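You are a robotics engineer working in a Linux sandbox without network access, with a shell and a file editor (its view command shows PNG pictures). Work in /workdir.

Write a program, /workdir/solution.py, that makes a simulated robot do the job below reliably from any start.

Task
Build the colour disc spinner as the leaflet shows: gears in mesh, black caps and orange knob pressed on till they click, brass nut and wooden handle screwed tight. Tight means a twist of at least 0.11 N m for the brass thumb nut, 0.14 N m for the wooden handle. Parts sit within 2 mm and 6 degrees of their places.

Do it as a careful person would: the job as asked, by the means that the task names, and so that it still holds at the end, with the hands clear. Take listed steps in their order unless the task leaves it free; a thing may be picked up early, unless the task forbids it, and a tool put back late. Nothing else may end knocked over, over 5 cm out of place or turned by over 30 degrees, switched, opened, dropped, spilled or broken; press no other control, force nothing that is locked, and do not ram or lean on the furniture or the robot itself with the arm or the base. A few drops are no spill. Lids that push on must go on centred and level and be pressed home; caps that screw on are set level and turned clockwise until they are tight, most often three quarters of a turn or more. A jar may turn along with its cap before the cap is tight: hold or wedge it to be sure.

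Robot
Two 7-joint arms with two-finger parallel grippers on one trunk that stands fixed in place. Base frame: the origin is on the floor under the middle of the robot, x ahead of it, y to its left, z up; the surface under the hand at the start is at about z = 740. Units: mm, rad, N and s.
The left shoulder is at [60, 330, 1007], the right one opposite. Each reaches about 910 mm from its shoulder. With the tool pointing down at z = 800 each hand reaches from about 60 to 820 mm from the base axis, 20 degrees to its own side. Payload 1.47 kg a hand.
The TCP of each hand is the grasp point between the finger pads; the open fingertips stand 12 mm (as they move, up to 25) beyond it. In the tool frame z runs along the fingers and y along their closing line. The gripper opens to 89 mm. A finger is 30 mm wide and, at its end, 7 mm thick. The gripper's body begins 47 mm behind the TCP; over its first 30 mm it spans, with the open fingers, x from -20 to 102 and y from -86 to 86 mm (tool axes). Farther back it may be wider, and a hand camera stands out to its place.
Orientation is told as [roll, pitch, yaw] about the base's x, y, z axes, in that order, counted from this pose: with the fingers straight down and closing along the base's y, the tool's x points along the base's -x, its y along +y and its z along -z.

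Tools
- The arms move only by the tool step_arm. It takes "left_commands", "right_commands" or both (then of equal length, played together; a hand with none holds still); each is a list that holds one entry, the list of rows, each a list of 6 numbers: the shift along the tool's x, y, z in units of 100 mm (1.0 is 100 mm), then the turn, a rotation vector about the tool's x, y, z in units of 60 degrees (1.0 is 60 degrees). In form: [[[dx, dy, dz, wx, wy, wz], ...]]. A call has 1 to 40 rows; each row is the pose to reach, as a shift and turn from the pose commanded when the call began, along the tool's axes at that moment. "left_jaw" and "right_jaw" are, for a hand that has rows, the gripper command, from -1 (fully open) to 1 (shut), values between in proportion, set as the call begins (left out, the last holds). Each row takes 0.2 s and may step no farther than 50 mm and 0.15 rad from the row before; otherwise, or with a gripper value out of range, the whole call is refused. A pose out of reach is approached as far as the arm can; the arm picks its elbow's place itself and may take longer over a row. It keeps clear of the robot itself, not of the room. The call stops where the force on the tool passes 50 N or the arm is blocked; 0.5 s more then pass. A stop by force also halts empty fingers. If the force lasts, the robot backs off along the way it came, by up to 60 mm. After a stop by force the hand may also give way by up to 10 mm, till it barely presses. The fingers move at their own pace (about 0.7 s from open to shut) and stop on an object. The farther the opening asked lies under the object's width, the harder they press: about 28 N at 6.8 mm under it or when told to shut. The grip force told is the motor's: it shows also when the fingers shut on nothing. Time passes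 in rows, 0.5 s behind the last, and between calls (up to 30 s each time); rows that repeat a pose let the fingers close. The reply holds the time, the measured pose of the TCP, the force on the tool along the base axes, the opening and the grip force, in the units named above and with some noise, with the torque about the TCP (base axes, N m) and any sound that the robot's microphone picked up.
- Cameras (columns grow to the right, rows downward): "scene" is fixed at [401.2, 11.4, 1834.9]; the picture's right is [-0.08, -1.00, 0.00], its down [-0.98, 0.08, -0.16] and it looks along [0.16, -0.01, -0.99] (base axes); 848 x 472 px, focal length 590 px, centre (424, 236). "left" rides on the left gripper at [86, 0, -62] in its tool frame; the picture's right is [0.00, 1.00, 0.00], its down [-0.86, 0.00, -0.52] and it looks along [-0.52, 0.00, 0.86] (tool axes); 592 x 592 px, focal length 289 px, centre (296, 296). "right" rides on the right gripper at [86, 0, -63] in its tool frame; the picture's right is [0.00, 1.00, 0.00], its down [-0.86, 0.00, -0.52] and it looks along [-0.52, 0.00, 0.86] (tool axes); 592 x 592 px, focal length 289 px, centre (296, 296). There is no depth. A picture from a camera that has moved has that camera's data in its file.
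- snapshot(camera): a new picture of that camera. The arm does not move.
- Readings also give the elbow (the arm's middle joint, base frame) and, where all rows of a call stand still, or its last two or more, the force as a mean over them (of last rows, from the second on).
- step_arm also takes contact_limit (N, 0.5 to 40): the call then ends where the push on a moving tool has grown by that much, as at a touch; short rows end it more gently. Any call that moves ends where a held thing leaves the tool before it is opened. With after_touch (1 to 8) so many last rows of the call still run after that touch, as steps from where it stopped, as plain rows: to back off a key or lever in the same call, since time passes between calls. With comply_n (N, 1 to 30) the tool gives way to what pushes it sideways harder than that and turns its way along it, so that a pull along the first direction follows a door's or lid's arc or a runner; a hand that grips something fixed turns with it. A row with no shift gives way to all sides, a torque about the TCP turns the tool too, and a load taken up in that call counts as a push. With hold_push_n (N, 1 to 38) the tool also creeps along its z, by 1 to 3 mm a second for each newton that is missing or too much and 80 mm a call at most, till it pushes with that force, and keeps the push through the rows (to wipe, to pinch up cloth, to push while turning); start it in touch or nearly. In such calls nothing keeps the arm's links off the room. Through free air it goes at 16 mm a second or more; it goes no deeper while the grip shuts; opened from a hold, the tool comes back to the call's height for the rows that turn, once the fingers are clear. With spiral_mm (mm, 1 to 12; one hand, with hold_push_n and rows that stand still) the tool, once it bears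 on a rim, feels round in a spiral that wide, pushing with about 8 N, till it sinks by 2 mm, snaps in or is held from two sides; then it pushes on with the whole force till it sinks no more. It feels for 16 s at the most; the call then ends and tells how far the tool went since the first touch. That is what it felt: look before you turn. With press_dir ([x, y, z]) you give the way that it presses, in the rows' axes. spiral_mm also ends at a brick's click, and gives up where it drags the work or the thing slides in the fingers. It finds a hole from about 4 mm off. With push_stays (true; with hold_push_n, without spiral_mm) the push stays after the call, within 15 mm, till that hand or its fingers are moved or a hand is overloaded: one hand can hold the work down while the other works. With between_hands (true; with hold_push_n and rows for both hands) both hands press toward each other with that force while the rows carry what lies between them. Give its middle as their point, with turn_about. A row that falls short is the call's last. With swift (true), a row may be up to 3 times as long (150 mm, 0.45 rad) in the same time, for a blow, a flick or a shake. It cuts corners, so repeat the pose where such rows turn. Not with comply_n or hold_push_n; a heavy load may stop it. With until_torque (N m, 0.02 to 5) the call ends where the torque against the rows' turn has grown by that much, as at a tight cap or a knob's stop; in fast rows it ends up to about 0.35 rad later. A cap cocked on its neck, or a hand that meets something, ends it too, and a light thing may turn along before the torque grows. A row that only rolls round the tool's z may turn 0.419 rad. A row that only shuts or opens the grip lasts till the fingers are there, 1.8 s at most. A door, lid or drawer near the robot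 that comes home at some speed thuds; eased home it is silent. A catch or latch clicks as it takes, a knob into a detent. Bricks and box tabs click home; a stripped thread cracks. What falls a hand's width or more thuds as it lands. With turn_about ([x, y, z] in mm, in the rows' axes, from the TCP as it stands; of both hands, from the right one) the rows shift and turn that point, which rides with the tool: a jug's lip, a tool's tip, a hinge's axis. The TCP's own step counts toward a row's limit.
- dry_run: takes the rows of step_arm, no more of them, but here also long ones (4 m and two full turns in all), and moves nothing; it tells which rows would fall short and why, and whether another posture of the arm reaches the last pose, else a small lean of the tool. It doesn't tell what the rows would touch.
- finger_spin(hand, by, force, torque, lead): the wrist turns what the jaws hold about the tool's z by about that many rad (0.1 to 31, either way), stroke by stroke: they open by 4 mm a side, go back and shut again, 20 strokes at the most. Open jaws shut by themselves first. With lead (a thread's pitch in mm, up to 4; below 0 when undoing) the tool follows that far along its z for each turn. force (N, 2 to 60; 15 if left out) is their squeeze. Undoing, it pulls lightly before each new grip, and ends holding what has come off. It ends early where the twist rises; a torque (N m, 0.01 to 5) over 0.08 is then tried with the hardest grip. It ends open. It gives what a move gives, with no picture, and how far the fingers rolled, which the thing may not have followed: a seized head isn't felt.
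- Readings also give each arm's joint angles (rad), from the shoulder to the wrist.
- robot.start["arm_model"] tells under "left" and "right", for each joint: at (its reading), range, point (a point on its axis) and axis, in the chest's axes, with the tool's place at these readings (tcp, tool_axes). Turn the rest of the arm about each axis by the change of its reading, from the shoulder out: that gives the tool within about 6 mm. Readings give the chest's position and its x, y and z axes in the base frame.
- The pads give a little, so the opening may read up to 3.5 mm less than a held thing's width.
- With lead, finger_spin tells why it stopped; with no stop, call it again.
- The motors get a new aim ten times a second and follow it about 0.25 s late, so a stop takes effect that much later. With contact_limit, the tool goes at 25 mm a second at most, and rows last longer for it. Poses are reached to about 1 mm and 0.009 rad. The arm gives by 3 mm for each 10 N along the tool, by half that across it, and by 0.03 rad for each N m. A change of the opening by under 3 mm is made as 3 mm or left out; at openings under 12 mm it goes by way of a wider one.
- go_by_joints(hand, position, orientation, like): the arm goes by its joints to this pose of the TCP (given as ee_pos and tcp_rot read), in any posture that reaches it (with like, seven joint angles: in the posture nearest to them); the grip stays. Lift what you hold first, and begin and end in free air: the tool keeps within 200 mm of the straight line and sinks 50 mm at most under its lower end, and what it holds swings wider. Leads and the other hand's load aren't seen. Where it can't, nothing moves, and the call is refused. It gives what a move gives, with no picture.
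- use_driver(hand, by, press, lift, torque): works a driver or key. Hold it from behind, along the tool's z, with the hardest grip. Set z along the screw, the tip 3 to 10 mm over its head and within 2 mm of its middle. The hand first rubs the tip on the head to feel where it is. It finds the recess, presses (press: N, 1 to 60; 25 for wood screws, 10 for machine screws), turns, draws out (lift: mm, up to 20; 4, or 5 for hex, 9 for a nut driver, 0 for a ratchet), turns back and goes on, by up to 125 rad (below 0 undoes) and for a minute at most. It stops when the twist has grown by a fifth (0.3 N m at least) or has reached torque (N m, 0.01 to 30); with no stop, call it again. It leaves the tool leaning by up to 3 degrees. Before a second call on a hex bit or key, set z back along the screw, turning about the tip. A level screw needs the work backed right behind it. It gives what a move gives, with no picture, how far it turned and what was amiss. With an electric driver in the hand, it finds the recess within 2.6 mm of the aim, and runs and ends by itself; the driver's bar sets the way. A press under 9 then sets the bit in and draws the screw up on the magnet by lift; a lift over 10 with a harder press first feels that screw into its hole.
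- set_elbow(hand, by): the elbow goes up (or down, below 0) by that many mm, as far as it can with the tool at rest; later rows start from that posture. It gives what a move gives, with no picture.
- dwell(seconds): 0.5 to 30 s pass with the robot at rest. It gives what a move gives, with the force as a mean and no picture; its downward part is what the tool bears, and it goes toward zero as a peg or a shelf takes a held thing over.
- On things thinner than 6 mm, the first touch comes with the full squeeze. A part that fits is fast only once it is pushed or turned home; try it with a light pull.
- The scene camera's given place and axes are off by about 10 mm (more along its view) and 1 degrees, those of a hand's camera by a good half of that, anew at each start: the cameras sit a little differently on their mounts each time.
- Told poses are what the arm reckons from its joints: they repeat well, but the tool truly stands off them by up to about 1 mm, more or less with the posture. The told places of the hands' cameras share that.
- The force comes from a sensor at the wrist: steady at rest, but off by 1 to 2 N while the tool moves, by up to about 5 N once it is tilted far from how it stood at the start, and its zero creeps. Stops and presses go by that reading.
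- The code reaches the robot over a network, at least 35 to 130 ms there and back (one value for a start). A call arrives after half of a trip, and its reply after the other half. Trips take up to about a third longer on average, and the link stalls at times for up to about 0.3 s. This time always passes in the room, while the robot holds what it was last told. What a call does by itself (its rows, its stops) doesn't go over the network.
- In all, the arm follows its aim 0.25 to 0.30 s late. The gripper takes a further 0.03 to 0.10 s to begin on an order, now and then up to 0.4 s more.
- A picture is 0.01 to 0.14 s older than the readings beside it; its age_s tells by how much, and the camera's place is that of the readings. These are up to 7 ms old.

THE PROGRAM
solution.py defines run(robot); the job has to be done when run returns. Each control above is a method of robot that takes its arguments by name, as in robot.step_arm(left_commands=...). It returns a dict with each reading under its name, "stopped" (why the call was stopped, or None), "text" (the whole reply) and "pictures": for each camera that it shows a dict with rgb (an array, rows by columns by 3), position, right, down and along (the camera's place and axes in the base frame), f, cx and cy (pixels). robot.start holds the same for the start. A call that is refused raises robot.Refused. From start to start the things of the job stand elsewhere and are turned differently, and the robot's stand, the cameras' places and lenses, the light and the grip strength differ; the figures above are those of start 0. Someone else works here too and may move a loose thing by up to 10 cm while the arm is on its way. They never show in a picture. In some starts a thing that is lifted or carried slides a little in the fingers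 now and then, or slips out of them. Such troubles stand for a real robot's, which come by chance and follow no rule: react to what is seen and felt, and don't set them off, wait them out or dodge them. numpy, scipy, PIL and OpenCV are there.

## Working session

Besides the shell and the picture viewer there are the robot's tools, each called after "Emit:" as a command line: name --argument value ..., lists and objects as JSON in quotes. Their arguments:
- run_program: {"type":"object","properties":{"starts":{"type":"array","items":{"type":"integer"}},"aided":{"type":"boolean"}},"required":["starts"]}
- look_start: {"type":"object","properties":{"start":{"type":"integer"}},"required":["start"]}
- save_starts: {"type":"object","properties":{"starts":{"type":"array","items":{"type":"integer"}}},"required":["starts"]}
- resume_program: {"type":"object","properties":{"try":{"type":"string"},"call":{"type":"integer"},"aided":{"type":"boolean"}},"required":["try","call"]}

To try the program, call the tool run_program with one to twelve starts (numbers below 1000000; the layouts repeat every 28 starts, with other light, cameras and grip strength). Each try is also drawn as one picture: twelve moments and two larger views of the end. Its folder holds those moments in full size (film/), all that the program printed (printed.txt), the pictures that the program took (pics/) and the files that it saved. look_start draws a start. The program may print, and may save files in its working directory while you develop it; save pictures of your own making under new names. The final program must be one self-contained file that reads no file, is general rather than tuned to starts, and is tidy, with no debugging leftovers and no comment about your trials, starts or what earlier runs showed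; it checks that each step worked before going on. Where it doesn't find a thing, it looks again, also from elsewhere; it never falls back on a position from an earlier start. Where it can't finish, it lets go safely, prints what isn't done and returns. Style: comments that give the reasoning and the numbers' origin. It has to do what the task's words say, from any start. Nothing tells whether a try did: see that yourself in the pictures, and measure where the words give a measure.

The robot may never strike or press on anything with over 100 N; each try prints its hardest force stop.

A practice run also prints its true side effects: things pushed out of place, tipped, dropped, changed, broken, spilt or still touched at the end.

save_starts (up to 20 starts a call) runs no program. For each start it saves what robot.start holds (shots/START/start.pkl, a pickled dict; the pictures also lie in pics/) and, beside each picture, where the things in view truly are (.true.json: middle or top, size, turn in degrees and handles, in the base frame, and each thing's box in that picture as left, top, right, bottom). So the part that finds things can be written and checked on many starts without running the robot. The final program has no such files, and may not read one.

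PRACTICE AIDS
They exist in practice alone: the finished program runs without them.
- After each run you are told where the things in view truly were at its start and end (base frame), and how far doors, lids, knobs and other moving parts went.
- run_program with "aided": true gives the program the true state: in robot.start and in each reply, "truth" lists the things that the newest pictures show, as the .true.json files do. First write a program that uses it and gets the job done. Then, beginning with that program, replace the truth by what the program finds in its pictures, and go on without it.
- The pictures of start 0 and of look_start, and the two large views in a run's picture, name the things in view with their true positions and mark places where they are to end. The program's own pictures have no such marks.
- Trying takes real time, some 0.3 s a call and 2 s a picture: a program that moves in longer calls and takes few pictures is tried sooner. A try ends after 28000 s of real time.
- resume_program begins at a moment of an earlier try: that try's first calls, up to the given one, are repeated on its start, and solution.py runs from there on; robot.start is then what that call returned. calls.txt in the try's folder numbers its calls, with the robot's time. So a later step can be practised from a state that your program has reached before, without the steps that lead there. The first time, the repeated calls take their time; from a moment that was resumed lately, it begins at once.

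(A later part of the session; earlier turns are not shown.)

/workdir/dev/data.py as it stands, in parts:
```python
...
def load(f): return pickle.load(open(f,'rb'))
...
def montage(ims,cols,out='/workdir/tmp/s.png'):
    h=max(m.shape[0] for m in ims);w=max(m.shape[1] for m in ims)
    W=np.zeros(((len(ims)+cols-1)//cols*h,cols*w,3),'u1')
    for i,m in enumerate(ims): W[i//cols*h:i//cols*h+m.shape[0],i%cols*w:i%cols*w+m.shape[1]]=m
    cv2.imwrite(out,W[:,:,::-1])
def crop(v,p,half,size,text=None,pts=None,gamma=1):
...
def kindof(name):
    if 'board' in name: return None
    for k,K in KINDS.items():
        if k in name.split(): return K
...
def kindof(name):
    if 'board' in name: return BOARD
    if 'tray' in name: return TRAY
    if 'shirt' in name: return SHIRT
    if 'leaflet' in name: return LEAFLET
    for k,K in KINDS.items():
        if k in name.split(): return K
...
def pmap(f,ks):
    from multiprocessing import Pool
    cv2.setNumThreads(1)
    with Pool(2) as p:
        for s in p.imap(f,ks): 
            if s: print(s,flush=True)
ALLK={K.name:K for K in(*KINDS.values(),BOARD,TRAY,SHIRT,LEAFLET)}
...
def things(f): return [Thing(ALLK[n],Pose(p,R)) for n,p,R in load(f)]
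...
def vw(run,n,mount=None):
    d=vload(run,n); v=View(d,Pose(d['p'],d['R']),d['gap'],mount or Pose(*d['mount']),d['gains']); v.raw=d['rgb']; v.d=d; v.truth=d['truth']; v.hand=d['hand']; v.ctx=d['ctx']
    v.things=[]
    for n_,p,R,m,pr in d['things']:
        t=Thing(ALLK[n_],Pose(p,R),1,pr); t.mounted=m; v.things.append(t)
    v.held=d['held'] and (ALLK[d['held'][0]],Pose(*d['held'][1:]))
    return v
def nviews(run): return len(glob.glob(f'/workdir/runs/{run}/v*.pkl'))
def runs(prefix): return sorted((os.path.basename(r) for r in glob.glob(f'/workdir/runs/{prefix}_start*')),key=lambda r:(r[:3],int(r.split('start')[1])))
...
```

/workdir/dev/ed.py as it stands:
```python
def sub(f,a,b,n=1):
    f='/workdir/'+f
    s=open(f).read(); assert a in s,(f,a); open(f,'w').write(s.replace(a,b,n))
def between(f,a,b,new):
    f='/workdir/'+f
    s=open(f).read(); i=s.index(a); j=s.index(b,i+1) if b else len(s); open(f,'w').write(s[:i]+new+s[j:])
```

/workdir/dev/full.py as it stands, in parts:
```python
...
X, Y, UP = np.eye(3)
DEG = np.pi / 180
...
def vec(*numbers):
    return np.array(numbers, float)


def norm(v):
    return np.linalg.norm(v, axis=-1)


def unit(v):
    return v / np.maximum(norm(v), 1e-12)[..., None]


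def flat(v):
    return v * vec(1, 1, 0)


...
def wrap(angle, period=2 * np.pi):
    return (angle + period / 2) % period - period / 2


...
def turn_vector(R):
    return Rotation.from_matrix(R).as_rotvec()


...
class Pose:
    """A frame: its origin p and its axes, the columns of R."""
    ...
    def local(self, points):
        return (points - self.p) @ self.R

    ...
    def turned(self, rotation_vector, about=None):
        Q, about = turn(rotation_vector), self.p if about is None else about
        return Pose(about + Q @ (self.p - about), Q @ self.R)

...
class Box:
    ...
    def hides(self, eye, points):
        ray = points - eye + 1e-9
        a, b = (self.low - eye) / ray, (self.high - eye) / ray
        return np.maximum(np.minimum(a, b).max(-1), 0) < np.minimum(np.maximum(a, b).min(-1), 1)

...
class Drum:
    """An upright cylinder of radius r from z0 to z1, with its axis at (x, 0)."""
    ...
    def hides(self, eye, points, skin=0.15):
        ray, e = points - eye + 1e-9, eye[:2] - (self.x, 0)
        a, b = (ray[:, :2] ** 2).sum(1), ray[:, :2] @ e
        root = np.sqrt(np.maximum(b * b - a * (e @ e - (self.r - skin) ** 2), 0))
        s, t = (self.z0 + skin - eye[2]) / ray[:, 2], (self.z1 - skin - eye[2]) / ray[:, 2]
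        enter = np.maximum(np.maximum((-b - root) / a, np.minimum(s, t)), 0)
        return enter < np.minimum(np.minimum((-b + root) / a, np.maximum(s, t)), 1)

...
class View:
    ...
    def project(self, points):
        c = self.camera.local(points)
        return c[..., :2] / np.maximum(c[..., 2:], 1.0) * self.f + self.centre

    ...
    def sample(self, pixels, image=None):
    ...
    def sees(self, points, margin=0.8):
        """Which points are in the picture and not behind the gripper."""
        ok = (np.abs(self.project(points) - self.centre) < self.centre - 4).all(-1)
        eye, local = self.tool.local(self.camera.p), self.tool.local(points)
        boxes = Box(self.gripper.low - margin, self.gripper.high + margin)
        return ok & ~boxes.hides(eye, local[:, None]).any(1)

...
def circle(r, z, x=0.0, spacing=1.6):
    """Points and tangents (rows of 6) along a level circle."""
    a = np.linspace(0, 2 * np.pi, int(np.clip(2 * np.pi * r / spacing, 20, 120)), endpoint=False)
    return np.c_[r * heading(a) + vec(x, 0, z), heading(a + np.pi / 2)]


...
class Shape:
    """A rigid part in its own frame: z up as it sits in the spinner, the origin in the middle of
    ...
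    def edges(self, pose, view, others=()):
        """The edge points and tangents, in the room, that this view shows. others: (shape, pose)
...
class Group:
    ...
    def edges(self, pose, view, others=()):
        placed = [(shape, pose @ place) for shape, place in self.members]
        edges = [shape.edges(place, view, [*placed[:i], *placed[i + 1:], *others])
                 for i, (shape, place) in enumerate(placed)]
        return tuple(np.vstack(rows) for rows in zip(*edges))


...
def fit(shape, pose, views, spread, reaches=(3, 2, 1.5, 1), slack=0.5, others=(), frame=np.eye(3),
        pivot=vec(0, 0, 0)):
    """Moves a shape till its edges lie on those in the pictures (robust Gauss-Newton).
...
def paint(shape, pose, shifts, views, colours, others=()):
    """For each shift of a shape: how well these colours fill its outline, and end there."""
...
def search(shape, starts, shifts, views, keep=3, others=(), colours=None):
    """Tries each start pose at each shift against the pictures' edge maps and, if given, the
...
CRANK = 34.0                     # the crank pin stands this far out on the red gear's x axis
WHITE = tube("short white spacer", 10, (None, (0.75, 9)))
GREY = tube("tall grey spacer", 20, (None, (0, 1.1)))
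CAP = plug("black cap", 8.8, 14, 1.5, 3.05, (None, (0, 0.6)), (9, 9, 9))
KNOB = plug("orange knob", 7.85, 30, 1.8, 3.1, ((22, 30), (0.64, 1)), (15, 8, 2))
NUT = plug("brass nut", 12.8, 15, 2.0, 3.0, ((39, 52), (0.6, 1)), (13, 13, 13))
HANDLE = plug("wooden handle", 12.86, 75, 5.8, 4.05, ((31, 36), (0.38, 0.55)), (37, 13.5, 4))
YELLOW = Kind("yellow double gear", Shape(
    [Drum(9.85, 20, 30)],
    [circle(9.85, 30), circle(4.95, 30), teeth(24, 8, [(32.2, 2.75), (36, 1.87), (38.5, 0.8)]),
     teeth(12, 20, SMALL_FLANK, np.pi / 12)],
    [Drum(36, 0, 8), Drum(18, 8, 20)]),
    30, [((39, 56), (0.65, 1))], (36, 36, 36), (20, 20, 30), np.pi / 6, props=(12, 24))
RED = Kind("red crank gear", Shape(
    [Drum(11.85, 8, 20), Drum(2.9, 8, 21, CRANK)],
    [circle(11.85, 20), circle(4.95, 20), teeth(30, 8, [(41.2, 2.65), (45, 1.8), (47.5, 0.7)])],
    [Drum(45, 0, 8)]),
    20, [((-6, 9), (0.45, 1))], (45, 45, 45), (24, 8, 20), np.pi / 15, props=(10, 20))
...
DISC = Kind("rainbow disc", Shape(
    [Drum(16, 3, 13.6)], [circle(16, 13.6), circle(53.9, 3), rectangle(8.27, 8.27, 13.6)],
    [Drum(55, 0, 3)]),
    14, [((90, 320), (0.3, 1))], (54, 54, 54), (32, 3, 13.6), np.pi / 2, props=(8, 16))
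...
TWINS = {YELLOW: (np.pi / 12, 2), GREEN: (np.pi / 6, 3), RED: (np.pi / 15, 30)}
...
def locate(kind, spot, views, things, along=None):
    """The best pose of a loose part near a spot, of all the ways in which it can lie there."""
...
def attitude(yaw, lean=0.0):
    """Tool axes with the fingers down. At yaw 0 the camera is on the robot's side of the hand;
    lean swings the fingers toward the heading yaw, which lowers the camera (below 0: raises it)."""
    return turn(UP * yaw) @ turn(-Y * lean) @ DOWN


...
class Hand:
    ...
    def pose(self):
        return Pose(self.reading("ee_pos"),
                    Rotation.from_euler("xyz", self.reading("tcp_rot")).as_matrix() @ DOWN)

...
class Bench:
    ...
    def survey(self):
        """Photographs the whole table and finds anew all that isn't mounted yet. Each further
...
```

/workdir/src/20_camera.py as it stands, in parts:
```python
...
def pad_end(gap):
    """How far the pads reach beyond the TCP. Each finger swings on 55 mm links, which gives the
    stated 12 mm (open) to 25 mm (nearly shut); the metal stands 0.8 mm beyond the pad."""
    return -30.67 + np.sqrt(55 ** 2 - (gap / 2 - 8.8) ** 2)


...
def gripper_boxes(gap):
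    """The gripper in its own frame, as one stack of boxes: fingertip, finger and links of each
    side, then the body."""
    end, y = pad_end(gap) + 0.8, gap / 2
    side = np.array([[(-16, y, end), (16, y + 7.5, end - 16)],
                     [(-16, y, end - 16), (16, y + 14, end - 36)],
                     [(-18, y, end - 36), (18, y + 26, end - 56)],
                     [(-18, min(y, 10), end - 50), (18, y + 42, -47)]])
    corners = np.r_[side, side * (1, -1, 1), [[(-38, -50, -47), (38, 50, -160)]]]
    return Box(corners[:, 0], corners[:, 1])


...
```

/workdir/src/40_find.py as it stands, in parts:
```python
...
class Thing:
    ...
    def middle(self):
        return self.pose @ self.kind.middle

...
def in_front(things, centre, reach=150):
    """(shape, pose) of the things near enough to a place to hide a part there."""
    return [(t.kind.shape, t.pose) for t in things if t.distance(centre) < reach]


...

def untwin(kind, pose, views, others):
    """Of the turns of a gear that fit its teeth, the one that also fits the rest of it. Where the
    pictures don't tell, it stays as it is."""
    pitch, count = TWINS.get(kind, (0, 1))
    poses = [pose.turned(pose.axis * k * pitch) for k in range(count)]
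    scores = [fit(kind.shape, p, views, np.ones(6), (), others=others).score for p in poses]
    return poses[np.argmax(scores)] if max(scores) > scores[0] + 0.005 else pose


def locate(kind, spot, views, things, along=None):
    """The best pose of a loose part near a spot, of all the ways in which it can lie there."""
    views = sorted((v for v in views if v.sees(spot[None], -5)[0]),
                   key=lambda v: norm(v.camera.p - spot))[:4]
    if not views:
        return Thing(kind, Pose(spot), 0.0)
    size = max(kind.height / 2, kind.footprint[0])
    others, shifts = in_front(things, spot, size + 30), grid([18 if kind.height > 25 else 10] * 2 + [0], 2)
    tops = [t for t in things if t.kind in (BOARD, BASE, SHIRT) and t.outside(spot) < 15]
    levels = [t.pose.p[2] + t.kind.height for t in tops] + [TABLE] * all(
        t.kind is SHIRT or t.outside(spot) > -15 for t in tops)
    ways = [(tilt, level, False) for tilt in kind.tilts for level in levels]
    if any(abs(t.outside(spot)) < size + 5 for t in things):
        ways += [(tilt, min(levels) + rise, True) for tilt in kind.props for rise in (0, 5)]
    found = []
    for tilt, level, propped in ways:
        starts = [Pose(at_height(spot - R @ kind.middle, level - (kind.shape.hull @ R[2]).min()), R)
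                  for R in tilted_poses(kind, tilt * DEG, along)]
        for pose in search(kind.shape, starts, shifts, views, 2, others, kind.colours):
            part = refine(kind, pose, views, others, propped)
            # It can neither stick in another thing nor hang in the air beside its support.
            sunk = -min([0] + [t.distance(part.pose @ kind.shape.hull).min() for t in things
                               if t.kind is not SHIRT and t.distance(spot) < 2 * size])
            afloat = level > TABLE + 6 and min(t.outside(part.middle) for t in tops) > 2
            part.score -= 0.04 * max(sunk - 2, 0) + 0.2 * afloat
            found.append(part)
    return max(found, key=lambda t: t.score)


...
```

View /workdir/tmp/s.png

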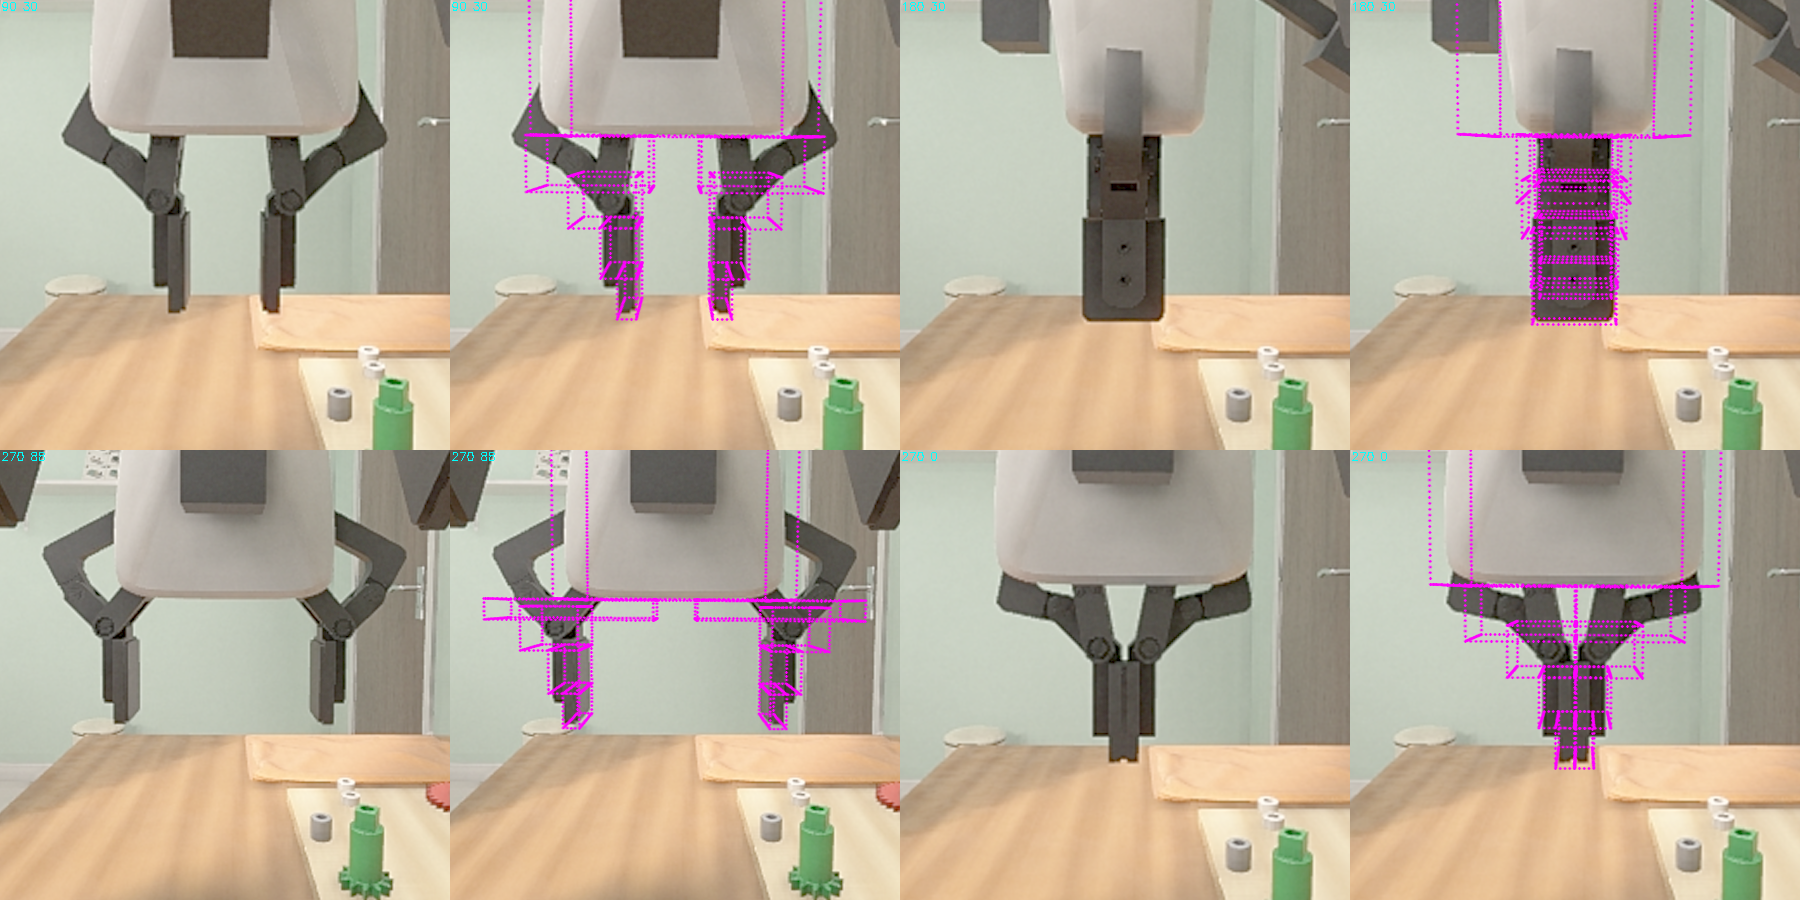

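```bash
cd /workdir; cat > tmp/a.py <<'E'
from ed import *
sub('src/20_camera.py','''    """The gripper in its own frame, as one stack of boxes: fingertip, finger and links of each
    side, then the body."""
    end, y = pad_end(gap) + 0.8, gap / 2
    side = np.array([[(-16, y, end), (16, y + 7.5, end - 16)],
                     [(-16, y, end - 16), (16, y + 14, end - 36)],
                     [(-18, y, end - 36), (18, y + 26, end - 56)],
                     [(-18, min(y, 10), end - 50), (18, y + 42, -47)]])''','''    """The gripper in its own frame, as measured in the other hand's pictures. One stack of
    boxes: the finger, the rib on its back, its joint and its links for each side, then the body."""
    end, y = pad_end(gap) + 0.8, gap / 2
    side = np.array([[(-16, y, end), (16, y + 7.5, end - 36)],
                     [(-9, y + 7, end - 7), (9, y + 14, end - 36)],
                     [(-18, y, end - 36), (18, y + 26, end - 56)],
                     [(-18, min(y, 10), end - 50), (18, min(y + 50, 86), -47)]])''')
E
dev/py tmp/a.py; cat > dev/ik.py <<'E'
from data import *
from scipy.optimize import least_squares
A=load('/workdir/tmp/arm.pkl')
def fk(h,q):
    m=A[h]; T=Pose([0,0,1007]); pts=[]
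    for a,p,d in zip(m['axis'],m['point'],np.array(q)-m['at']):
        pts.append(T@np.array(p)); T=T@Pose([0,0,0]).turned(unit(np.array(a))*d,np.array(p))
    return T@Pose(m['tcp'],np.array(m['tool_axes']).T),np.array(pts)
def swivel(P):
    S,E,W=P[0],P[3],P[5]; n=unit(W-S); up=unit(UP-n*n[2]); e=E-S; e=e-n*(e@n); return np.arctan2(np.cross(up,e)@n,up@e)
def ik(h,T,sw,q0):
    def f(q):
        F,P=fk(h,q); return np.r_[(F.p-T.p)/100,turn_vector(F.R@T.R.T),swivel(P)-sw]
    r=least_squares(f,q0); return r.x,r.cost
E
cat > tmp/a.py <<'E'
from ik import *
for p in [(370,-276,805),(450,-276,805),(280,-360,805)]:
  for yaw in (-130,-110,-95,-80,-65,-50,-30):
    s=''
    for sw in (-20,0,20):
        q,c=ik('right',Pose(p,attitude(yaw*DEG,-70*DEG)),sw*DEG,[0.1,.5,-.5,2.3,1,1.6,-3]); s+=f' | {np.round(q,1)} Ey {fk("right",q)[1][3][1]:.0f}'+('!' if c>1e-6 else '')
    print(p,yaw,s)
for h,s in(('right',-1),('left',1)):
    q,c=ik(h,Pose([400,450*s,1000],attitude(150*DEG*s)),0,[-.3,-.3,0,2.3,0,1.2,-.5]); print(h,q,c)
    q,c=ik(h,Pose([400,450*s,1000],attitude(180*DEG*s)),0,[-.3,-.3,0,2.3,0,1.2,-.5]); print(h,q,c)
E
dev/py tmp/a.py
```

```text
(370, -276, 805) -130  | [ 0.8  0.4 -1.3  2.9  1.8  1.5 -3. ] Ey -280 | [-0.5  0.1 -0.   2.9  1.7  1.2 -3. ] Ey -372 | [-1.8  0.4  1.2  2.9  1.6  0.9 -3.1] Ey -458
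(370, -276, 805) -110  | [ 0.5  0.4 -1.   2.7  1.5  1.6 -3. ] Ey -305 | [-0.5  0.2 -0.   2.7  1.3  1.3 -2.9] Ey -391 | [-1.6  0.4  1.   2.7  1.1  1.  -2.8] Ey -474
(370, -276, 805) -95  | [ 0.3  0.5 -0.8  2.5  1.2  1.6 -3. ] Ey -314 | [-0.5  0.3 -0.   2.5  1.1  1.3 -2.9] Ey -400 | [-1.4  0.5  0.8  2.6  0.9  1.1 -2.7] Ey -483
(370, -276, 805) -80  | [ 0.2  0.6 -0.7  2.3  1.1  1.7 -3. ] Ey -317 | [-0.4  0.4 -0.   2.4  0.9  1.4 -2.9] Ey -402 | [-1.2  0.5  0.7  2.4  0.6  1.2 -2.7] Ey -487
(370, -276, 805) -65  | [ 0.2  0.6 -0.6  2.2  0.9  1.8 -3. ] Ey -313 | [-0.4  0.5 -0.   2.2  0.7  1.5 -2.8] Ey -397 | [-1.   0.6  0.6  2.2  0.5  1.4 -2.6] Ey -482
(370, -276, 805) -50  | [ 0.2  0.7 -0.6  2.   0.8  1.8 -3.1] Ey -303 | [-0.3  0.6 -0.   2.   0.6  1.6 -2.9] Ey -386 | [-0.8  0.7  0.6  2.1  0.3  1.5 -2.6] Ey -469
(370, -276, 805) -30  | [ 0.3  0.8 -0.5  1.8  0.6  1.9 -3.1] Ey -281 | [-0.1  0.7 -0.   1.8  0.4  1.8 -2.9] Ey -360 | [-0.6  0.8  0.5  1.9  0.2  1.7 -2.7] Ey -440
(450, -276, 805) -130  | [ 0.6  0.4 -1.   2.7  1.9  1.5 -2.8] Ey -277 | [-0.4  0.2 -0.   2.7  1.8  1.2 -2.9] Ey -373 | [-1.4  0.4  1.   2.7  1.7  0.8 -3. ] Ey -465
(450, -276, 805) -110  | [ 0.4  0.5 -0.8  2.5  1.6  1.6 -2.9] Ey -305 | [-0.4  0.4 -0.   2.5  1.4  1.3 -2.8] Ey -392 | [-1.2  0.5  0.8  2.5  1.2  1.  -2.8] Ey -477
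(450, -276, 805) -95  | [ 0.2  0.6 -0.7  2.3  1.3  1.7 -2.9] Ey -318 | [-0.4  0.5 -0.   2.3  1.1  1.4 -2.8] Ey -401 | [-1.1  0.6  0.7  2.3  0.9  1.1 -2.6] Ey -484
(450, -276, 805) -80  | [ 0.2  0.7 -0.6  2.1  1.1  1.7 -2.9] Ey -325 | [-0.4  0.6 -0.   2.1  0.9  1.5 -2.7] Ey -404 | [-0.9  0.7  0.6  2.1  0.7  1.3 -2.6] Ey -484
(450, -276, 805) -65  | [ 0.1  0.8 -0.5  1.9  1.   1.8 -2.9] Ey -326 | [-0.3  0.7 -0.   1.9  0.8  1.6 -2.7] Ey -400 | [-0.8  0.8  0.5  1.9  0.5  1.5 -2.5] Ey -475
(450, -276, 805) -50  | [ 0.1  0.9 -0.5  1.7  0.8  1.9 -2.9] Ey -320 | [-0.2  0.8 -0.   1.7  0.6  1.8 -2.8] Ey -388 | [-0.6  0.8  0.5  1.7  0.4  1.6 -2.6] Ey -459
(450, -276, 805) -30  | [ 0.2  1.  -0.4  1.4  0.6  2.1 -3. ] Ey -304 | [-0.1  0.9 -0.   1.4  0.4  2.  -2.8] Ey -363 | [-0.4  1.   0.4  1.5  0.2  1.9 -2.6] Ey -424
(280, -360, 805) -130  | [ 0.1  0.4 -1.2  2.9  1.2  1.6 -3.2] Ey -364 | [-1.2  0.1 -0.   2.9  1.1  1.3 -3. ] Ey -408 | [-2.5  0.4  1.2  3.   0.8  1.  -2.9] Ey -441
(280, -360, 805) -110  | [ 0.   0.4 -1.   2.7  1.   1.6 -3.1] Ey -373 | [-1.   0.2 -0.   2.7  0.9  1.3 -3. ] Ey -429 | [-2.1  0.4  1.   2.8  0.6  1.1 -2.8] Ey -477
(280, -360, 805) -95  | [-0.   0.5 -0.8  2.5  0.9  1.7 -3.2] Ey -373 | [-0.9  0.3 -0.   2.6  0.7  1.4 -3. ] Ey -437 | [-1.8  0.5  0.9  2.6  0.5  1.2 -2.7] Ey -496
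(280, -360, 805) -80  | [-0.   0.5 -0.7  2.4  0.8  1.7 -3.2] Ey -367 | [-0.8  0.4 -0.   2.4  0.6  1.5 -3. ] Ey -439 | [-1.6  0.5  0.8  2.5  0.3  1.3 -2.7] Ey -507
(280, -360, 805) -65  | [ 0.   0.6 -0.7  2.3  0.6  1.7 -3.2] Ey -355 | [-0.6  0.4 -0.   2.3  0.5  1.6 -3. ] Ey -433 | [-1.4  0.6  0.7  2.3  0.2  1.4 -2.7] Ey -509
(280, -360, 805) -50  | [ 0.1  0.6 -0.6  2.2  0.5  1.8 -3.2] Ey -338 | [-0.5  0.5 -0.   2.2  0.3  1.6 -3. ] Ey -421 | [-1.2  0.6  0.6  2.2  0.1  1.5 -2.7] Ey -502
(280, -360, 805) -30  | [ 0.2  0.6 -0.6  2.1  0.4  1.8 -3.3] Ey -307 | [-0.3  0.5 -0.   2.1  0.2  1.7 -3.1] Ey -395 | [-0.9  0.6  0.6  2.1 -0.   1.7 -2.8] Ey -481
right [-0.34 -0.39  0.    2.33  0.    1.2  -0.86] 2.209842053521777e-30
right [-0.34 -0.39  0.    2.33  0.    1.2  -0.34] 1.7472757393211434e-21
left [-0.34 -0.39  0.    2.33  0.    1.2  -0.86] 6.662835198343547e-30
left [-0.34 -0.39  0.    2.33  0.    1.2  -0.34] 1.9342290979113357e-21
```

```bash
cd /workdir; cat > dev/insp.py <<'E'
from data import *
import re
def inspections(run):
    """(kind, spot, views, things) for each inspect in a run"""
    out=[];cur=None
    for l in open(f'/workdir/runs/{run}/log.txt'):
        m=re.match(r'\[.*?\] inspect (.*?) \[(.*?)\]',l)
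        if m: cur=[ALLK[m[1]],np.array(m[2].split(),float),[]]; out.append(cur)
        m=re.search(r'view (\d+) inspect',l)
        if m: cur[2].append(int(m[1]))
    return [o for o in out if len(o[2])>=2]
def setup(run,K,spot,ns):
    V=[vw(run,n) for n in ns]; ts=V[0].things; me=min((t for t in ts if t.kind is K),key=lambda t:norm(t.middle-spot))
    tr_=[q for v in V for q in v.truth or [] if kindof(q['name']) is K]
    q=min(tr_,key=lambda q:norm(spot-q['centre'])) if tr_ else None
    return V,me,[t for t in ts if t is not me],q
E
cat > tmp/a.py <<'E'
from insp import *
ims=[]
for run in runs('016')+runs('017'):
    seen=set()
    for K,spot,ns in inspections(run):
        if K is not HANDLE: continue
        key=tuple(np.round(spot/20))
        if key in seen: continue
        seen.add(key)
        V,me,oth,q=setup(run,K,spot,ns); t=locate(K,spot,V,oth)
        f=fit(K.shape,t.pose,V,np.ones(6),()); fill=paint(K.shape,t.pose,np.zeros((1,3)),V,K.colours)[0]
        print(run,ns,f'{t.score:.2f} edges {f.score:.2f} {f.weakest:.2f} fill {fill:.2f}',t.middle-q['centre'],round(t.pose.tilt/DEG),q['tilt'])
        if t.score<.5: ims+=[crop(v,t.middle,110,225,f'{run[4:]} {t.score:.2f}') for v in V]
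montage(ims[:24],8)
E
dev/py tmp/a.py
```

```text
016_start1 [20, 21] 0.56 edges 0.71 0.63 fill 0.48 [-0.31  0.63  0.01] 90 90
016_start1 [23, 24] 0.46 edges 0.54 0.49 fill 0.39 [-0.32 -0.01  0.76] 0 0
016_start3 [20, 21] 0.60 edges 0.69 0.63 fill 0.58 [ 0.35 -0.21  0.14] 90 90
016_start3 [23, 24] 0.43 edges 0.54 0.46 fill 0.32 [-0.17  0.29  0.8 ] 0 0
017_start1 [19, 20] 0.56 edges 0.72 0.67 fill 0.49 [-0.33  0.54  0.09] 90 90
017_start1 [22, 23] 0.43 edges 0.52 0.43 fill 0.36 [-0.4   0.62  0.76] 0 0
017_start3 [19, 20] 0.61 edges 0.75 0.70 fill 0.58 [ 0.   -0.39  0.11] 90 90
017_start3 [22, 23] 0.44 edges 0.54 0.46 fill 0.34 [0.09 0.22 0.83] 0 0
017_start9 [19, 20] 0.22 edges 0.13 0.06 fill 0.35 [-10.98   1.42  -0.49] 89 90
017_start9 [34, 35] 0.50 edges 0.65 0.59 fill 0.47 [-0.96  0.31  0.12] 90 90
017_start9 [37, 38] 0.35 edges 0.50 0.37 fill 0.24 [-0.73  0.23  0.85] 0 0
017_start12 [19, 20] 0.50 edges 0.69 0.63 fill 0.39 [0.15 0.21 0.31] 90 90
017_start12 [22, 23] 0.40 edges 0.54 0.44 fill 0.29 [ 0.05 -0.49  0.8 ] 0 0
017_start12 [76, 77] 0.44 edges 0.55 0.49 fill 0.35 [-0.08 -0.34  0.59] 0 0
017_start14 [19, 20] 0.54 edges 0.67 0.64 fill 0.48 [-0.61 -0.37  0.01] 90 90
017_start14 [22, 23] 0.39 edges 0.49 0.41 fill 0.28 [-0.23 -0.36  0.87] 0 0
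```

View /workdir/tmp/s.png

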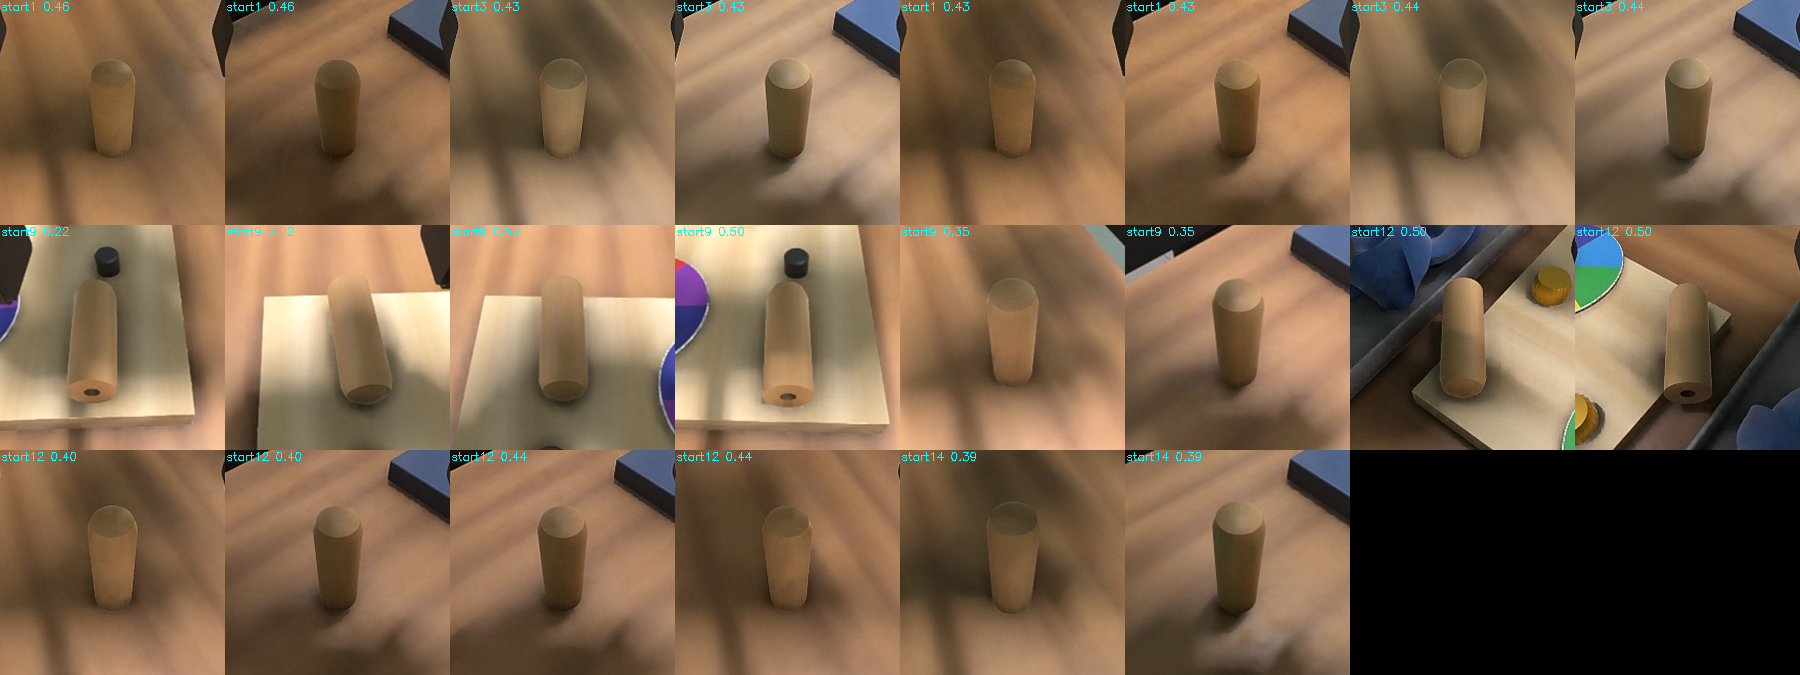

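```bash
cd /workdir; cat > tmp/a.py <<'E'
from ed import *
between('src/40_find.py','def untwin(','def locate(','''def crank_streak(pose, views, others):
    """How much the crank pin's place stands out, for the red gear at this pose. The steel mirrors
    the red, so it shows only as a streak against the even face; only rows of points that have
    that face behind them count."""
    total, count = 0.0, 2.0
    for view in views:
        eye, axis = pose.local(view.camera.p), vec(CRANK, 0, 0) + np.arange(8.5, 22)[:, None] * UP
        sideways = np.linspace(-1, 1, 9)[:, None]
        points = (axis[:, None] + 5 * sideways * unit(np.cross(UP, axis[0] - eye))).reshape(-1, 3)
        behind = norm(flat(eye + (points - eye) * (8 - eye[2]) / (points[:, 2:] - eye[2])))
        ok = (behind > 14) & (behind < 40) & ~RED.shape.drums[0].hides(eye, points, -1.5)
        ok &= view.sees(pose @ points, 2)
        for shape, place in others:
            ok &= ~shape.hides(place.local(view.camera.p), place.local(pose @ points))
        rows = np.log(view.sample(view.project(pose @ points)) + 20).reshape(len(axis), 9, 3)
        rows = rows[ok.reshape(-1, 9).all(1)]
        even = (rows[:, :1] * (1 - sideways) + rows[:, -1:] * (1 + sideways)) / 2
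        total += np.maximum(norm(rows - even).max(1) - norm(rows[:, 0] - rows[:, -1]) / 2, 0).sum()
        count += len(rows)
    return total / count


def untwin(kind, pose, views, others):
    """Of the turns of a gear that fit its teeth, the one that also fits the rest of it. Where the
    pictures don't tell, it stays as it is."""
    pitch, count = TWINS.get(kind, (0, 1))
    poses = [pose.turned(pose.axis * k * pitch) for k in range(count)]
    if kind is RED:
        scores = [crank_streak(p, views, others) for p in poses]
        return poses[np.argmax(scores)] if max(scores) > CLEAR_STREAK else pose
    scores = [fit(kind.shape, p, views, np.ones(6), (), others=others).score for p in poses]
    return poses[np.argmax(scores)] if max(scores) > scores[0] + 0.005 else pose


''')
sub('src/40_find.py','def crank_streak','CLEAR_STREAK = 0.15\n\n\ndef crank_streak')
E
dev/py tmp/a.py; cat > tmp/a.py <<'E'
from insp import *
def ev(pose,V,oth,q):
    ps=[pose.turned(pose.axis*k*np.pi/15) for k in range(30)]
    s=np.array([crank_streak(p,V,oth) for p in ps]); k=s.argmax(); e=wrap(ps[k].yaw/DEG-q['yaw']-180,360)
    return f'best {s[k]:.2f} nb {max(s[k-1],s[(k+1)%30]):.2f} far {np.delete(np.roll(s,1-k),[0,1,2]).max():.2f} err {e:.0f}'+' <<<<'*(abs(e)>6)
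def f(k):
    ts=things(f'tmp/all{k}.pkl'); r=[t for t in ts if t.kind is RED][0]; V=[v for v in survey(k) if v.sees(r.middle[None])[0]]
    return f'{k} n={len(V)} tilt {r.pose.tilt/DEG:.0f} '+ev(r.pose,V,in_front([t for t in ts if t is not r],r.middle),tks(k,RED)[0])
pmap(f,range(0,28,2))
for run in runs('016')+runs('017'):
    for i in range(nviews(run)):
        d=load(f'/workdir/runs/{run}/v{i:03d}.pkl'); q=[q for q in d['truth'] or [] if 'red' in q['name']]
        if d['ctx']=='survey' or not q or not any(t[0]==RED.name and norm(t[1]-d['p'])<120 for t in d['things']): continue
        v=vw(run,i); r=[t for t in v.things if t.kind is RED][0]
        oth=in_front([t for t in v.things if t is not r],r.middle)+([(v.held[0].shape,v.tool@v.held[1])] if v.held else [])
        s=ev(r.pose,[v],oth,q[0])
        if '<' in s or i%3==0: print(run,i,v.ctx,v.held and v.held[0].name,s)
E
dev/py tmp/a.py
```

```text
multiprocessing.pool.RemoteTraceback: 
"""
Traceback (most recent call last):
  File "/workdir/tmp/a.py", line 8, in f
    return f'{k} n={len(V)} tilt {r.pose.tilt/DEG:.0f} '+ev(r.pose,V,in_front([t for t in ts if t is not r],r.middle),tks(k,RED)[0])
                                                         ~~^^^^^^^^^^^^^^^^^^^^^^^^^^^^^^^^^^^^^^^^^^^^^^^^^^^^^^^^^^^^^^^^^^^^^^^^^
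  File "/workdir/tmp/a.py", line 5, in ev
    return f'best {s[k]:.2f} nb {max(s[k-1],s[(k+1)%30]):.2f} far {np.delete(np.roll(s,1-k),[0,1,2]).max():.2f} err {e:.0f}'+' <<<<'*(abs(e)>6)
                                                                                                                             ~~~~~~~^^~~~~~~~~~
TypeError: can't multiply sequence by non-int of type 'numpy.bool'
"""

The above exception was the direct cause of the following exception:

Traceback (most recent call last):
  File "/workdir/tmp/a.py", line 9, in <module>
    pmap(f,range(0,28,2))
    ~~~~^^^^^^^^^^^^^^^^^
  File "/workdir/dev/data.py", line 65, in pmap
    for s in p.imap(f,ks):
             ~~~~~~^^^^^^
TypeError: can't multiply sequence by non-int of type 'numpy.bool'
```

```bash
cd /workdir; cat > tmp/b.py <<'E'
from insp import *
def f(run):
    out=[];seen=set()
    for K,spot,ns in inspections(run):
        key=(K.name,*np.round(spot/20))
        if key in seen or K in(RED,DISC,YELLOW): continue
        seen.add(key)
        V,me,oth,q=setup(run,K,spot,ns)
        if q is None or norm(spot-q['centre'])>6: continue
        t=locate(K,spot,V,oth); e=max(locate(K,spot+d,V,oth+[t]).score for d in(55*X,-55*Y))
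        wr=max((locate(k,spot,V,oth) for k in(HANDLE,KNOB,NUT,CAP,GREY,WHITE) if k is not K),key=lambda t:t.score)
        out.append(f'{K.name.split()[-1] if K not in(WHITE,GREY) else K.name[6:11]} {t.score:.2f}/{e:.2f}/{wr.score:.2f}{wr.kind.name[:3]}')
    return run+' '+', '.join(out)
pmap(f,runs('016')+runs('017'))
E
dev/py tmp/b.py
```

```text
016_start1 handle 0.56/0.16/0.13ora, handle 0.46/0.14/0.19ora, rey s 0.56/0.18/0.28bla
016_start3 handle 0.60/0.15/0.15bla, handle 0.43/0.15/0.22ora, rey s 0.63/0.10/0.23bla, white 0.50/0.06/0.24tal, white 0.47/0.07/0.28bla
016_start14 
017_start0 
017_start1 handle 0.56/0.17/0.12ora, handle 0.43/0.15/0.22ora, rey s 0.54/0.15/0.28bla, white 0.47/0.04/0.26bla, white 0.58/0.07/0.31tal, pinion 0.71/0.08/0.15ora, cap 0.54/0.10/0.26tal, cap 0.52/0.10/0.23tal, knob 0.73/0.12/0.21bra, knob 0.73/0.04/0.17bla, nut 0.73/0.08/0.14woo
017_start3 handle 0.61/0.14/0.18bla, handle 0.44/0.13/0.21ora, rey s 0.64/0.10/0.23bla, white 0.50/0.06/0.23bla, white 0.50/0.08/0.29bla, pinion 0.68/0.03/0.16bla, cap 0.68/0.11/0.33tal, cap 0.56/0.12/0.31tal, knob 0.73/0.11/0.24woo, knob 0.67/0.04/0.18bla, nut 0.72/0.12/0.15ora
017_start9 handle 0.50/0.17/0.10ora, handle 0.35/0.14/0.21ora
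017_start12 handle 0.50/0.18/0.14ora, handle 0.40/0.14/0.19ora, handle 0.44/0.14/0.18ora, rey s 0.60/0.06/0.26bla, white 0.53/0.02/0.44tal, white 0.64/0.01/0.32tal, white 0.48/0.06/0.32bla, white 0.62/0.17/0.37tal, white 0.63/0.01/0.33bla, pinion 0.72/0.04/0.15ora, cap 0.59/0.12/0.24tal, cap 0.64/0.08/0.25tal, cap 0.63/0.02/0.24tal, knob 0.73/0.14/0.16bra, knob 0.64/0.05/0.17bla
017_start14 handle 0.54/0.20/0.22ora, handle 0.39/0.15/0.23ora
```

```bash
cd /workdir; sed -i "s/\*(abs(e)>6)/*int(abs(e)>6)/" tmp/a.py; dev/py tmp/a.py
```

```text
0 n=3 tilt 0 best 0.23 nb 0.13 far 0.02 err 0
2 n=3 tilt 0 best 0.48 nb 0.07 far 0.01 err 0
4 n=3 tilt 0 best 0.41 nb 0.11 far 0.04 err 0
6 n=4 tilt 0 best 0.50 nb 0.35 far 0.03 err 0
8 n=5 tilt 0 best 0.27 nb 0.21 far 0.03 err -0
10 n=2 tilt 0 best 0.32 nb 0.20 far 0.02 err 0
12 n=3 tilt 0 best 0.67 nb 0.24 far 0.04 err -0
14 n=2 tilt 0 best 0.59 nb 0.10 far 0.04 err -0
16 n=3 tilt 0 best 0.42 nb 0.14 far 0.02 err -0
18 n=2 tilt 0 best 0.42 nb 0.00 far 0.03 err -0
20 n=5 tilt 0 best 0.39 nb 0.14 far 0.01 err -0
22 n=4 tilt 18 best 0.43 nb 0.17 far 0.04 err 0
24 n=2 tilt 0 best 0.52 nb 0.29 far 0.02 err 0
26 n=3 tilt 0 best 0.48 nb 0.28 far 0.01 err -0
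016_start3 28 inspect None best 0.23 nb 0.03 far 0.03 err 12 <<<<
017_start1 67 inspect None best 0.34 nb 0.07 far 0.05 err -12 <<<<
017_start1 69 take None best 0.71 nb 0.14 far 0.05 err 0
017_start1 78 aim_at black cap best 0.02 nb 0.02 far 0.01 err 132 <<<<
017_start1 79 confirm None best 0.05 nb 0.01 far 0.03 err 12 <<<<
017_start1 83 aim_at black cap best 0.01 nb 0.01 far 0.01 err -156 <<<<
017_start1 84 confirm None best 0.00 nb 0.00 far 0.00 err -96 <<<<
017_start1 91 aim_at orange knob best 0.18 nb 0.00 far 0.15 err -156 <<<<
017_start1 92 confirm None best 0.04 nb 0.00 far 0.00 err -12 <<<<
017_start3 32 inspect None best 0.11 nb 0.02 far 0.03 err 12 <<<<
017_start3 57 inspect None best 0.34 nb 0.25 far 0.09 err 0
017_start3 65 aim_at black cap best 0.01 nb 0.01 far 0.01 err 132 <<<<
017_start3 66 confirm None best 0.06 nb 0.02 far 0.01 err -180 <<<<
017_start3 70 aim_at black cap best 0.01 nb 0.00 far 0.00 err 109 <<<<
017_start3 71 confirm None best 0.02 nb 0.01 far 0.01 err -35 <<<<
017_start3 78 aim_at orange knob best 0.01 nb 0.01 far 0.01 err -143 <<<<
017_start3 79 confirm None best 0.24 nb 0.11 far 0.13 err 6 <<<<
017_start12 158 inspect None best 0.43 nb 0.27 far 0.04 err -12 <<<<
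017_start12 159 inspect None best 0.59 nb 0.03 far 0.05 err 12 <<<<
017_start12 160 take None best 0.58 nb 0.11 far 0.02 err -12 <<<<
017_start12 161 inspect None best 0.52 nb 0.31 far 0.02 err -12 <<<<
017_start12 162 inspect None best 0.68 nb 0.42 far 0.01 err -0
017_start12 165 confirm None best 0.53 nb 0.09 far 0.03 err 0
017_start12 169 aim_at black cap best 0.03 nb 0.02 far 0.01 err -180 <<<<
017_start12 170 confirm None best 0.04 nb 0.01 far 0.02 err -168 <<<<
017_start12 177 aim_at black cap best 0.02 nb 0.01 far 0.02 err 108 <<<<
017_start12 185 aim_at orange knob best 0.51 nb 0.29 far 0.09 err -12 <<<<
017_start12 186 aim_at orange knob best 0.46 nb 0.10 far 0.02 err 3
017_start12 187 confirm None best 0.01 nb 0.01 far 0.00 err 113 <<<<
017_start12 189 confirm None best 0.51 nb 0.00 far 0.06 err -6 <<<<
017_start12 191 aim_at orange knob best 0.02 nb 0.00 far 0.01 err 161 <<<<
017_start12 192 confirm None best 0.48 nb 0.47 far 0.03 err 9 <<<<
017_start12 194 confirm None best 0.03 nb 0.02 far 0.02 err -28 <<<<
```

```bash
cd /workdir; cat > tmp/c.py <<'E'
from ed import *
between('src/40_find.py','CLEAR_STREAK = ','def untwin(','''def crank_streak(pose, views, others):
    """How much of the crank pin shows, for the red gear at this pose. The steel mirrors the red,
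    so it is only a streak on the even face: rows of points across it differ from their ends, by
    0.15 or more in the logarithm. Only rows that have that face behind them count."""
    sideways, total, count = np.linspace(-1, 1, 9)[:, None], 0.0, 5.0
    for view in views:
        eye, axis = pose.local(view.camera.p), vec(CRANK, 0, 0) + np.arange(7.5, 24)[:, None] * UP
        points = (axis[:, None] + 4.6 * sideways * unit(np.cross(UP, axis[0] - eye))).reshape(-1, 3)
        behind = norm(flat(eye + (points - eye) * (8 - eye[2]) / (points[:, 2:] - eye[2])))
        ok = (behind > 13) & (behind < 40.5) & ~RED.shape.drums[0].hides(eye, points, -1.5)
        ok &= view.sees(pose @ points)
        for shape, place in others:
            ok &= ~shape.hides(place.local(view.camera.p), place.local(pose @ points))
        rows = np.log(view.sample(view.project(pose @ points)) + 20).reshape(len(axis), 9, 3)
        rows = rows[ok.reshape(-1, 9).all(1)]
        even = (rows[:, :1] * (1 - sideways) + rows[:, -1:] * (1 + sideways)) / 2
        streak = norm(rows - even)[:, 2:-2].max(1) - norm(rows[:, 0] - rows[:, -1]) / 2
        total, count = total + np.clip(streak / 0.15, 0, 1).sum(), count + len(rows)
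    return total / count


''')
sub('src/40_find.py','CLEAR_STREAK','0.35')
E
dev/py tmp/c.py; sed -i 's/pmap(f,range(0,28,2))/pmap(f,range(1,28,3))/; s/if .<. in s or i%3==0:/if float(s.split()[1])>.2:/' tmp/a.py; dev/py tmp/a.py
```

```text
1 n=2 tilt 0 best 0.86 nb 0.39 far 0.22 err 0
4 n=3 tilt 0 best 0.71 nb 0.24 far 0.22 err 0
7 n=1 tilt 0 best 0.77 nb 0.18 far 0.33 err -0
10 n=2 tilt 0 best 0.66 nb 0.30 far 0.12 err 0
13 n=3 tilt 0 best 0.84 nb 0.73 far 0.13 err 0
16 n=3 tilt 0 best 0.83 nb 0.28 far 0.11 err -0
19 n=5 tilt 0 best 0.76 nb 0.31 far 0.07 err 0
22 n=4 tilt 18 best 0.79 nb 0.54 far 0.20 err 0
25 n=3 tilt 0 best 0.87 nb 0.38 far 0.10 err 0
016_start3 28 inspect None best 0.49 nb 0.15 far 0.13 err 12 <<<<
017_start1 67 inspect None best 0.55 nb 0.37 far 0.24 err -12 <<<<
017_start1 68 inspect None best 0.44 nb 0.37 far 0.19 err 0
017_start1 69 take None best 0.58 nb 0.55 far 0.28 err 0
017_start1 71 confirm None best 0.53 nb 0.35 far 0.28 err 0
017_start1 79 confirm None best 0.28 nb 0.08 far 0.18 err 12 <<<<
017_start1 91 aim_at orange knob best 0.71 nb 0.00 far 0.60 err -156 <<<<
017_start3 32 inspect None best 0.25 nb 0.21 far 0.19 err -144 <<<<
017_start3 57 inspect None best 0.71 nb 0.66 far 0.48 err 0
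017_start3 58 inspect None best 0.58 nb 0.55 far 0.32 err 0
017_start3 59 take None best 0.76 nb 0.16 far 0.58 err 60 <<<<
017_start3 61 confirm None best 0.62 nb 0.58 far 0.27 err 1
017_start3 66 confirm None best 0.26 nb 0.10 far 0.08 err -180 <<<<
017_start3 79 confirm None best 0.61 nb 0.00 far 0.55 err -138 <<<<
017_start12 158 inspect None best 0.55 nb 0.35 far 0.24 err -12 <<<<
017_start12 159 inspect None best 0.55 nb 0.02 far 0.16 err 12 <<<<
017_start12 160 take None best 0.58 nb 0.29 far 0.10 err -12 <<<<
017_start12 161 inspect None best 0.55 nb 0.46 far 0.14 err -12 <<<<
017_start12 162 inspect None best 0.55 nb 0.51 far 0.06 err -0
017_start12 163 take None best 0.58 nb 0.28 far 0.15 err -0
017_start12 165 confirm None best 0.58 nb 0.19 far 0.16 err 0
017_start12 169 aim_at black cap best 0.21 nb 0.00 far 0.15 err 0
017_start12 185 aim_at orange knob best 0.61 nb 0.26 far 0.14 err 0
017_start12 186 aim_at orange knob best 0.64 nb 0.29 far 0.13 err 3
017_start12 187 confirm None best 0.28 nb 0.00 far 0.10 err -175 <<<<
017_start12 188 confirm None best 0.58 nb 0.45 far 0.09 err 5
017_start12 189 confirm None best 0.55 nb 0.28 far 0.27 err -6 <<<<
017_start12 190 take None best 0.38 nb 0.15 far 0.21 err 5
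017_start12 192 confirm None best 0.62 nb 0.62 far 0.08 err -3
017_start12 193 confirm None best 0.77 nb 0.00 far 0.62 err -51 <<<<
```

```bash
cd /workdir; cat > tmp/b.py <<'E'
from insp import *
ims=[]
PIN=Shape([Drum(2.9,8,21,CRANK)],[circle(2.9,8,CRANK),circle(2.0,22,CRANK)])
for run,ns in (('017_start1',(67,68,69,71,91)),('017_start3',(57,58,59,61)),('017_start12',(158,159,160,161,185,186,188))):
    for i in ns:
        v=vw(run,i); r=[t for t in v.things if t.kind is RED][0]; q=[q for q in v.truth if 'red' in q['name']][0]
        P=r.pose.turned(UP*np.round(wrap(q['yaw']+180-r.pose.yaw/DEG,360)/12)*12*DEG)
        P=fit(RED.shape,P,[v],[1,1,.5,.005,.005,.05],slack=.1,others=in_front([t for t in v.things if t is not r],r.middle)).pose
        ims.append(crop(v,P@vec(CRANK,0,15),32,200,f'{run[4:]} {i} {P.yaw/DEG-q["yaw"]:.0f}',[(PIN.edges(P,v)[0][::2],(0,255,255))]))
montage(ims,8)
E
dev/py tmp/b.py
```

```text
(no output)
```

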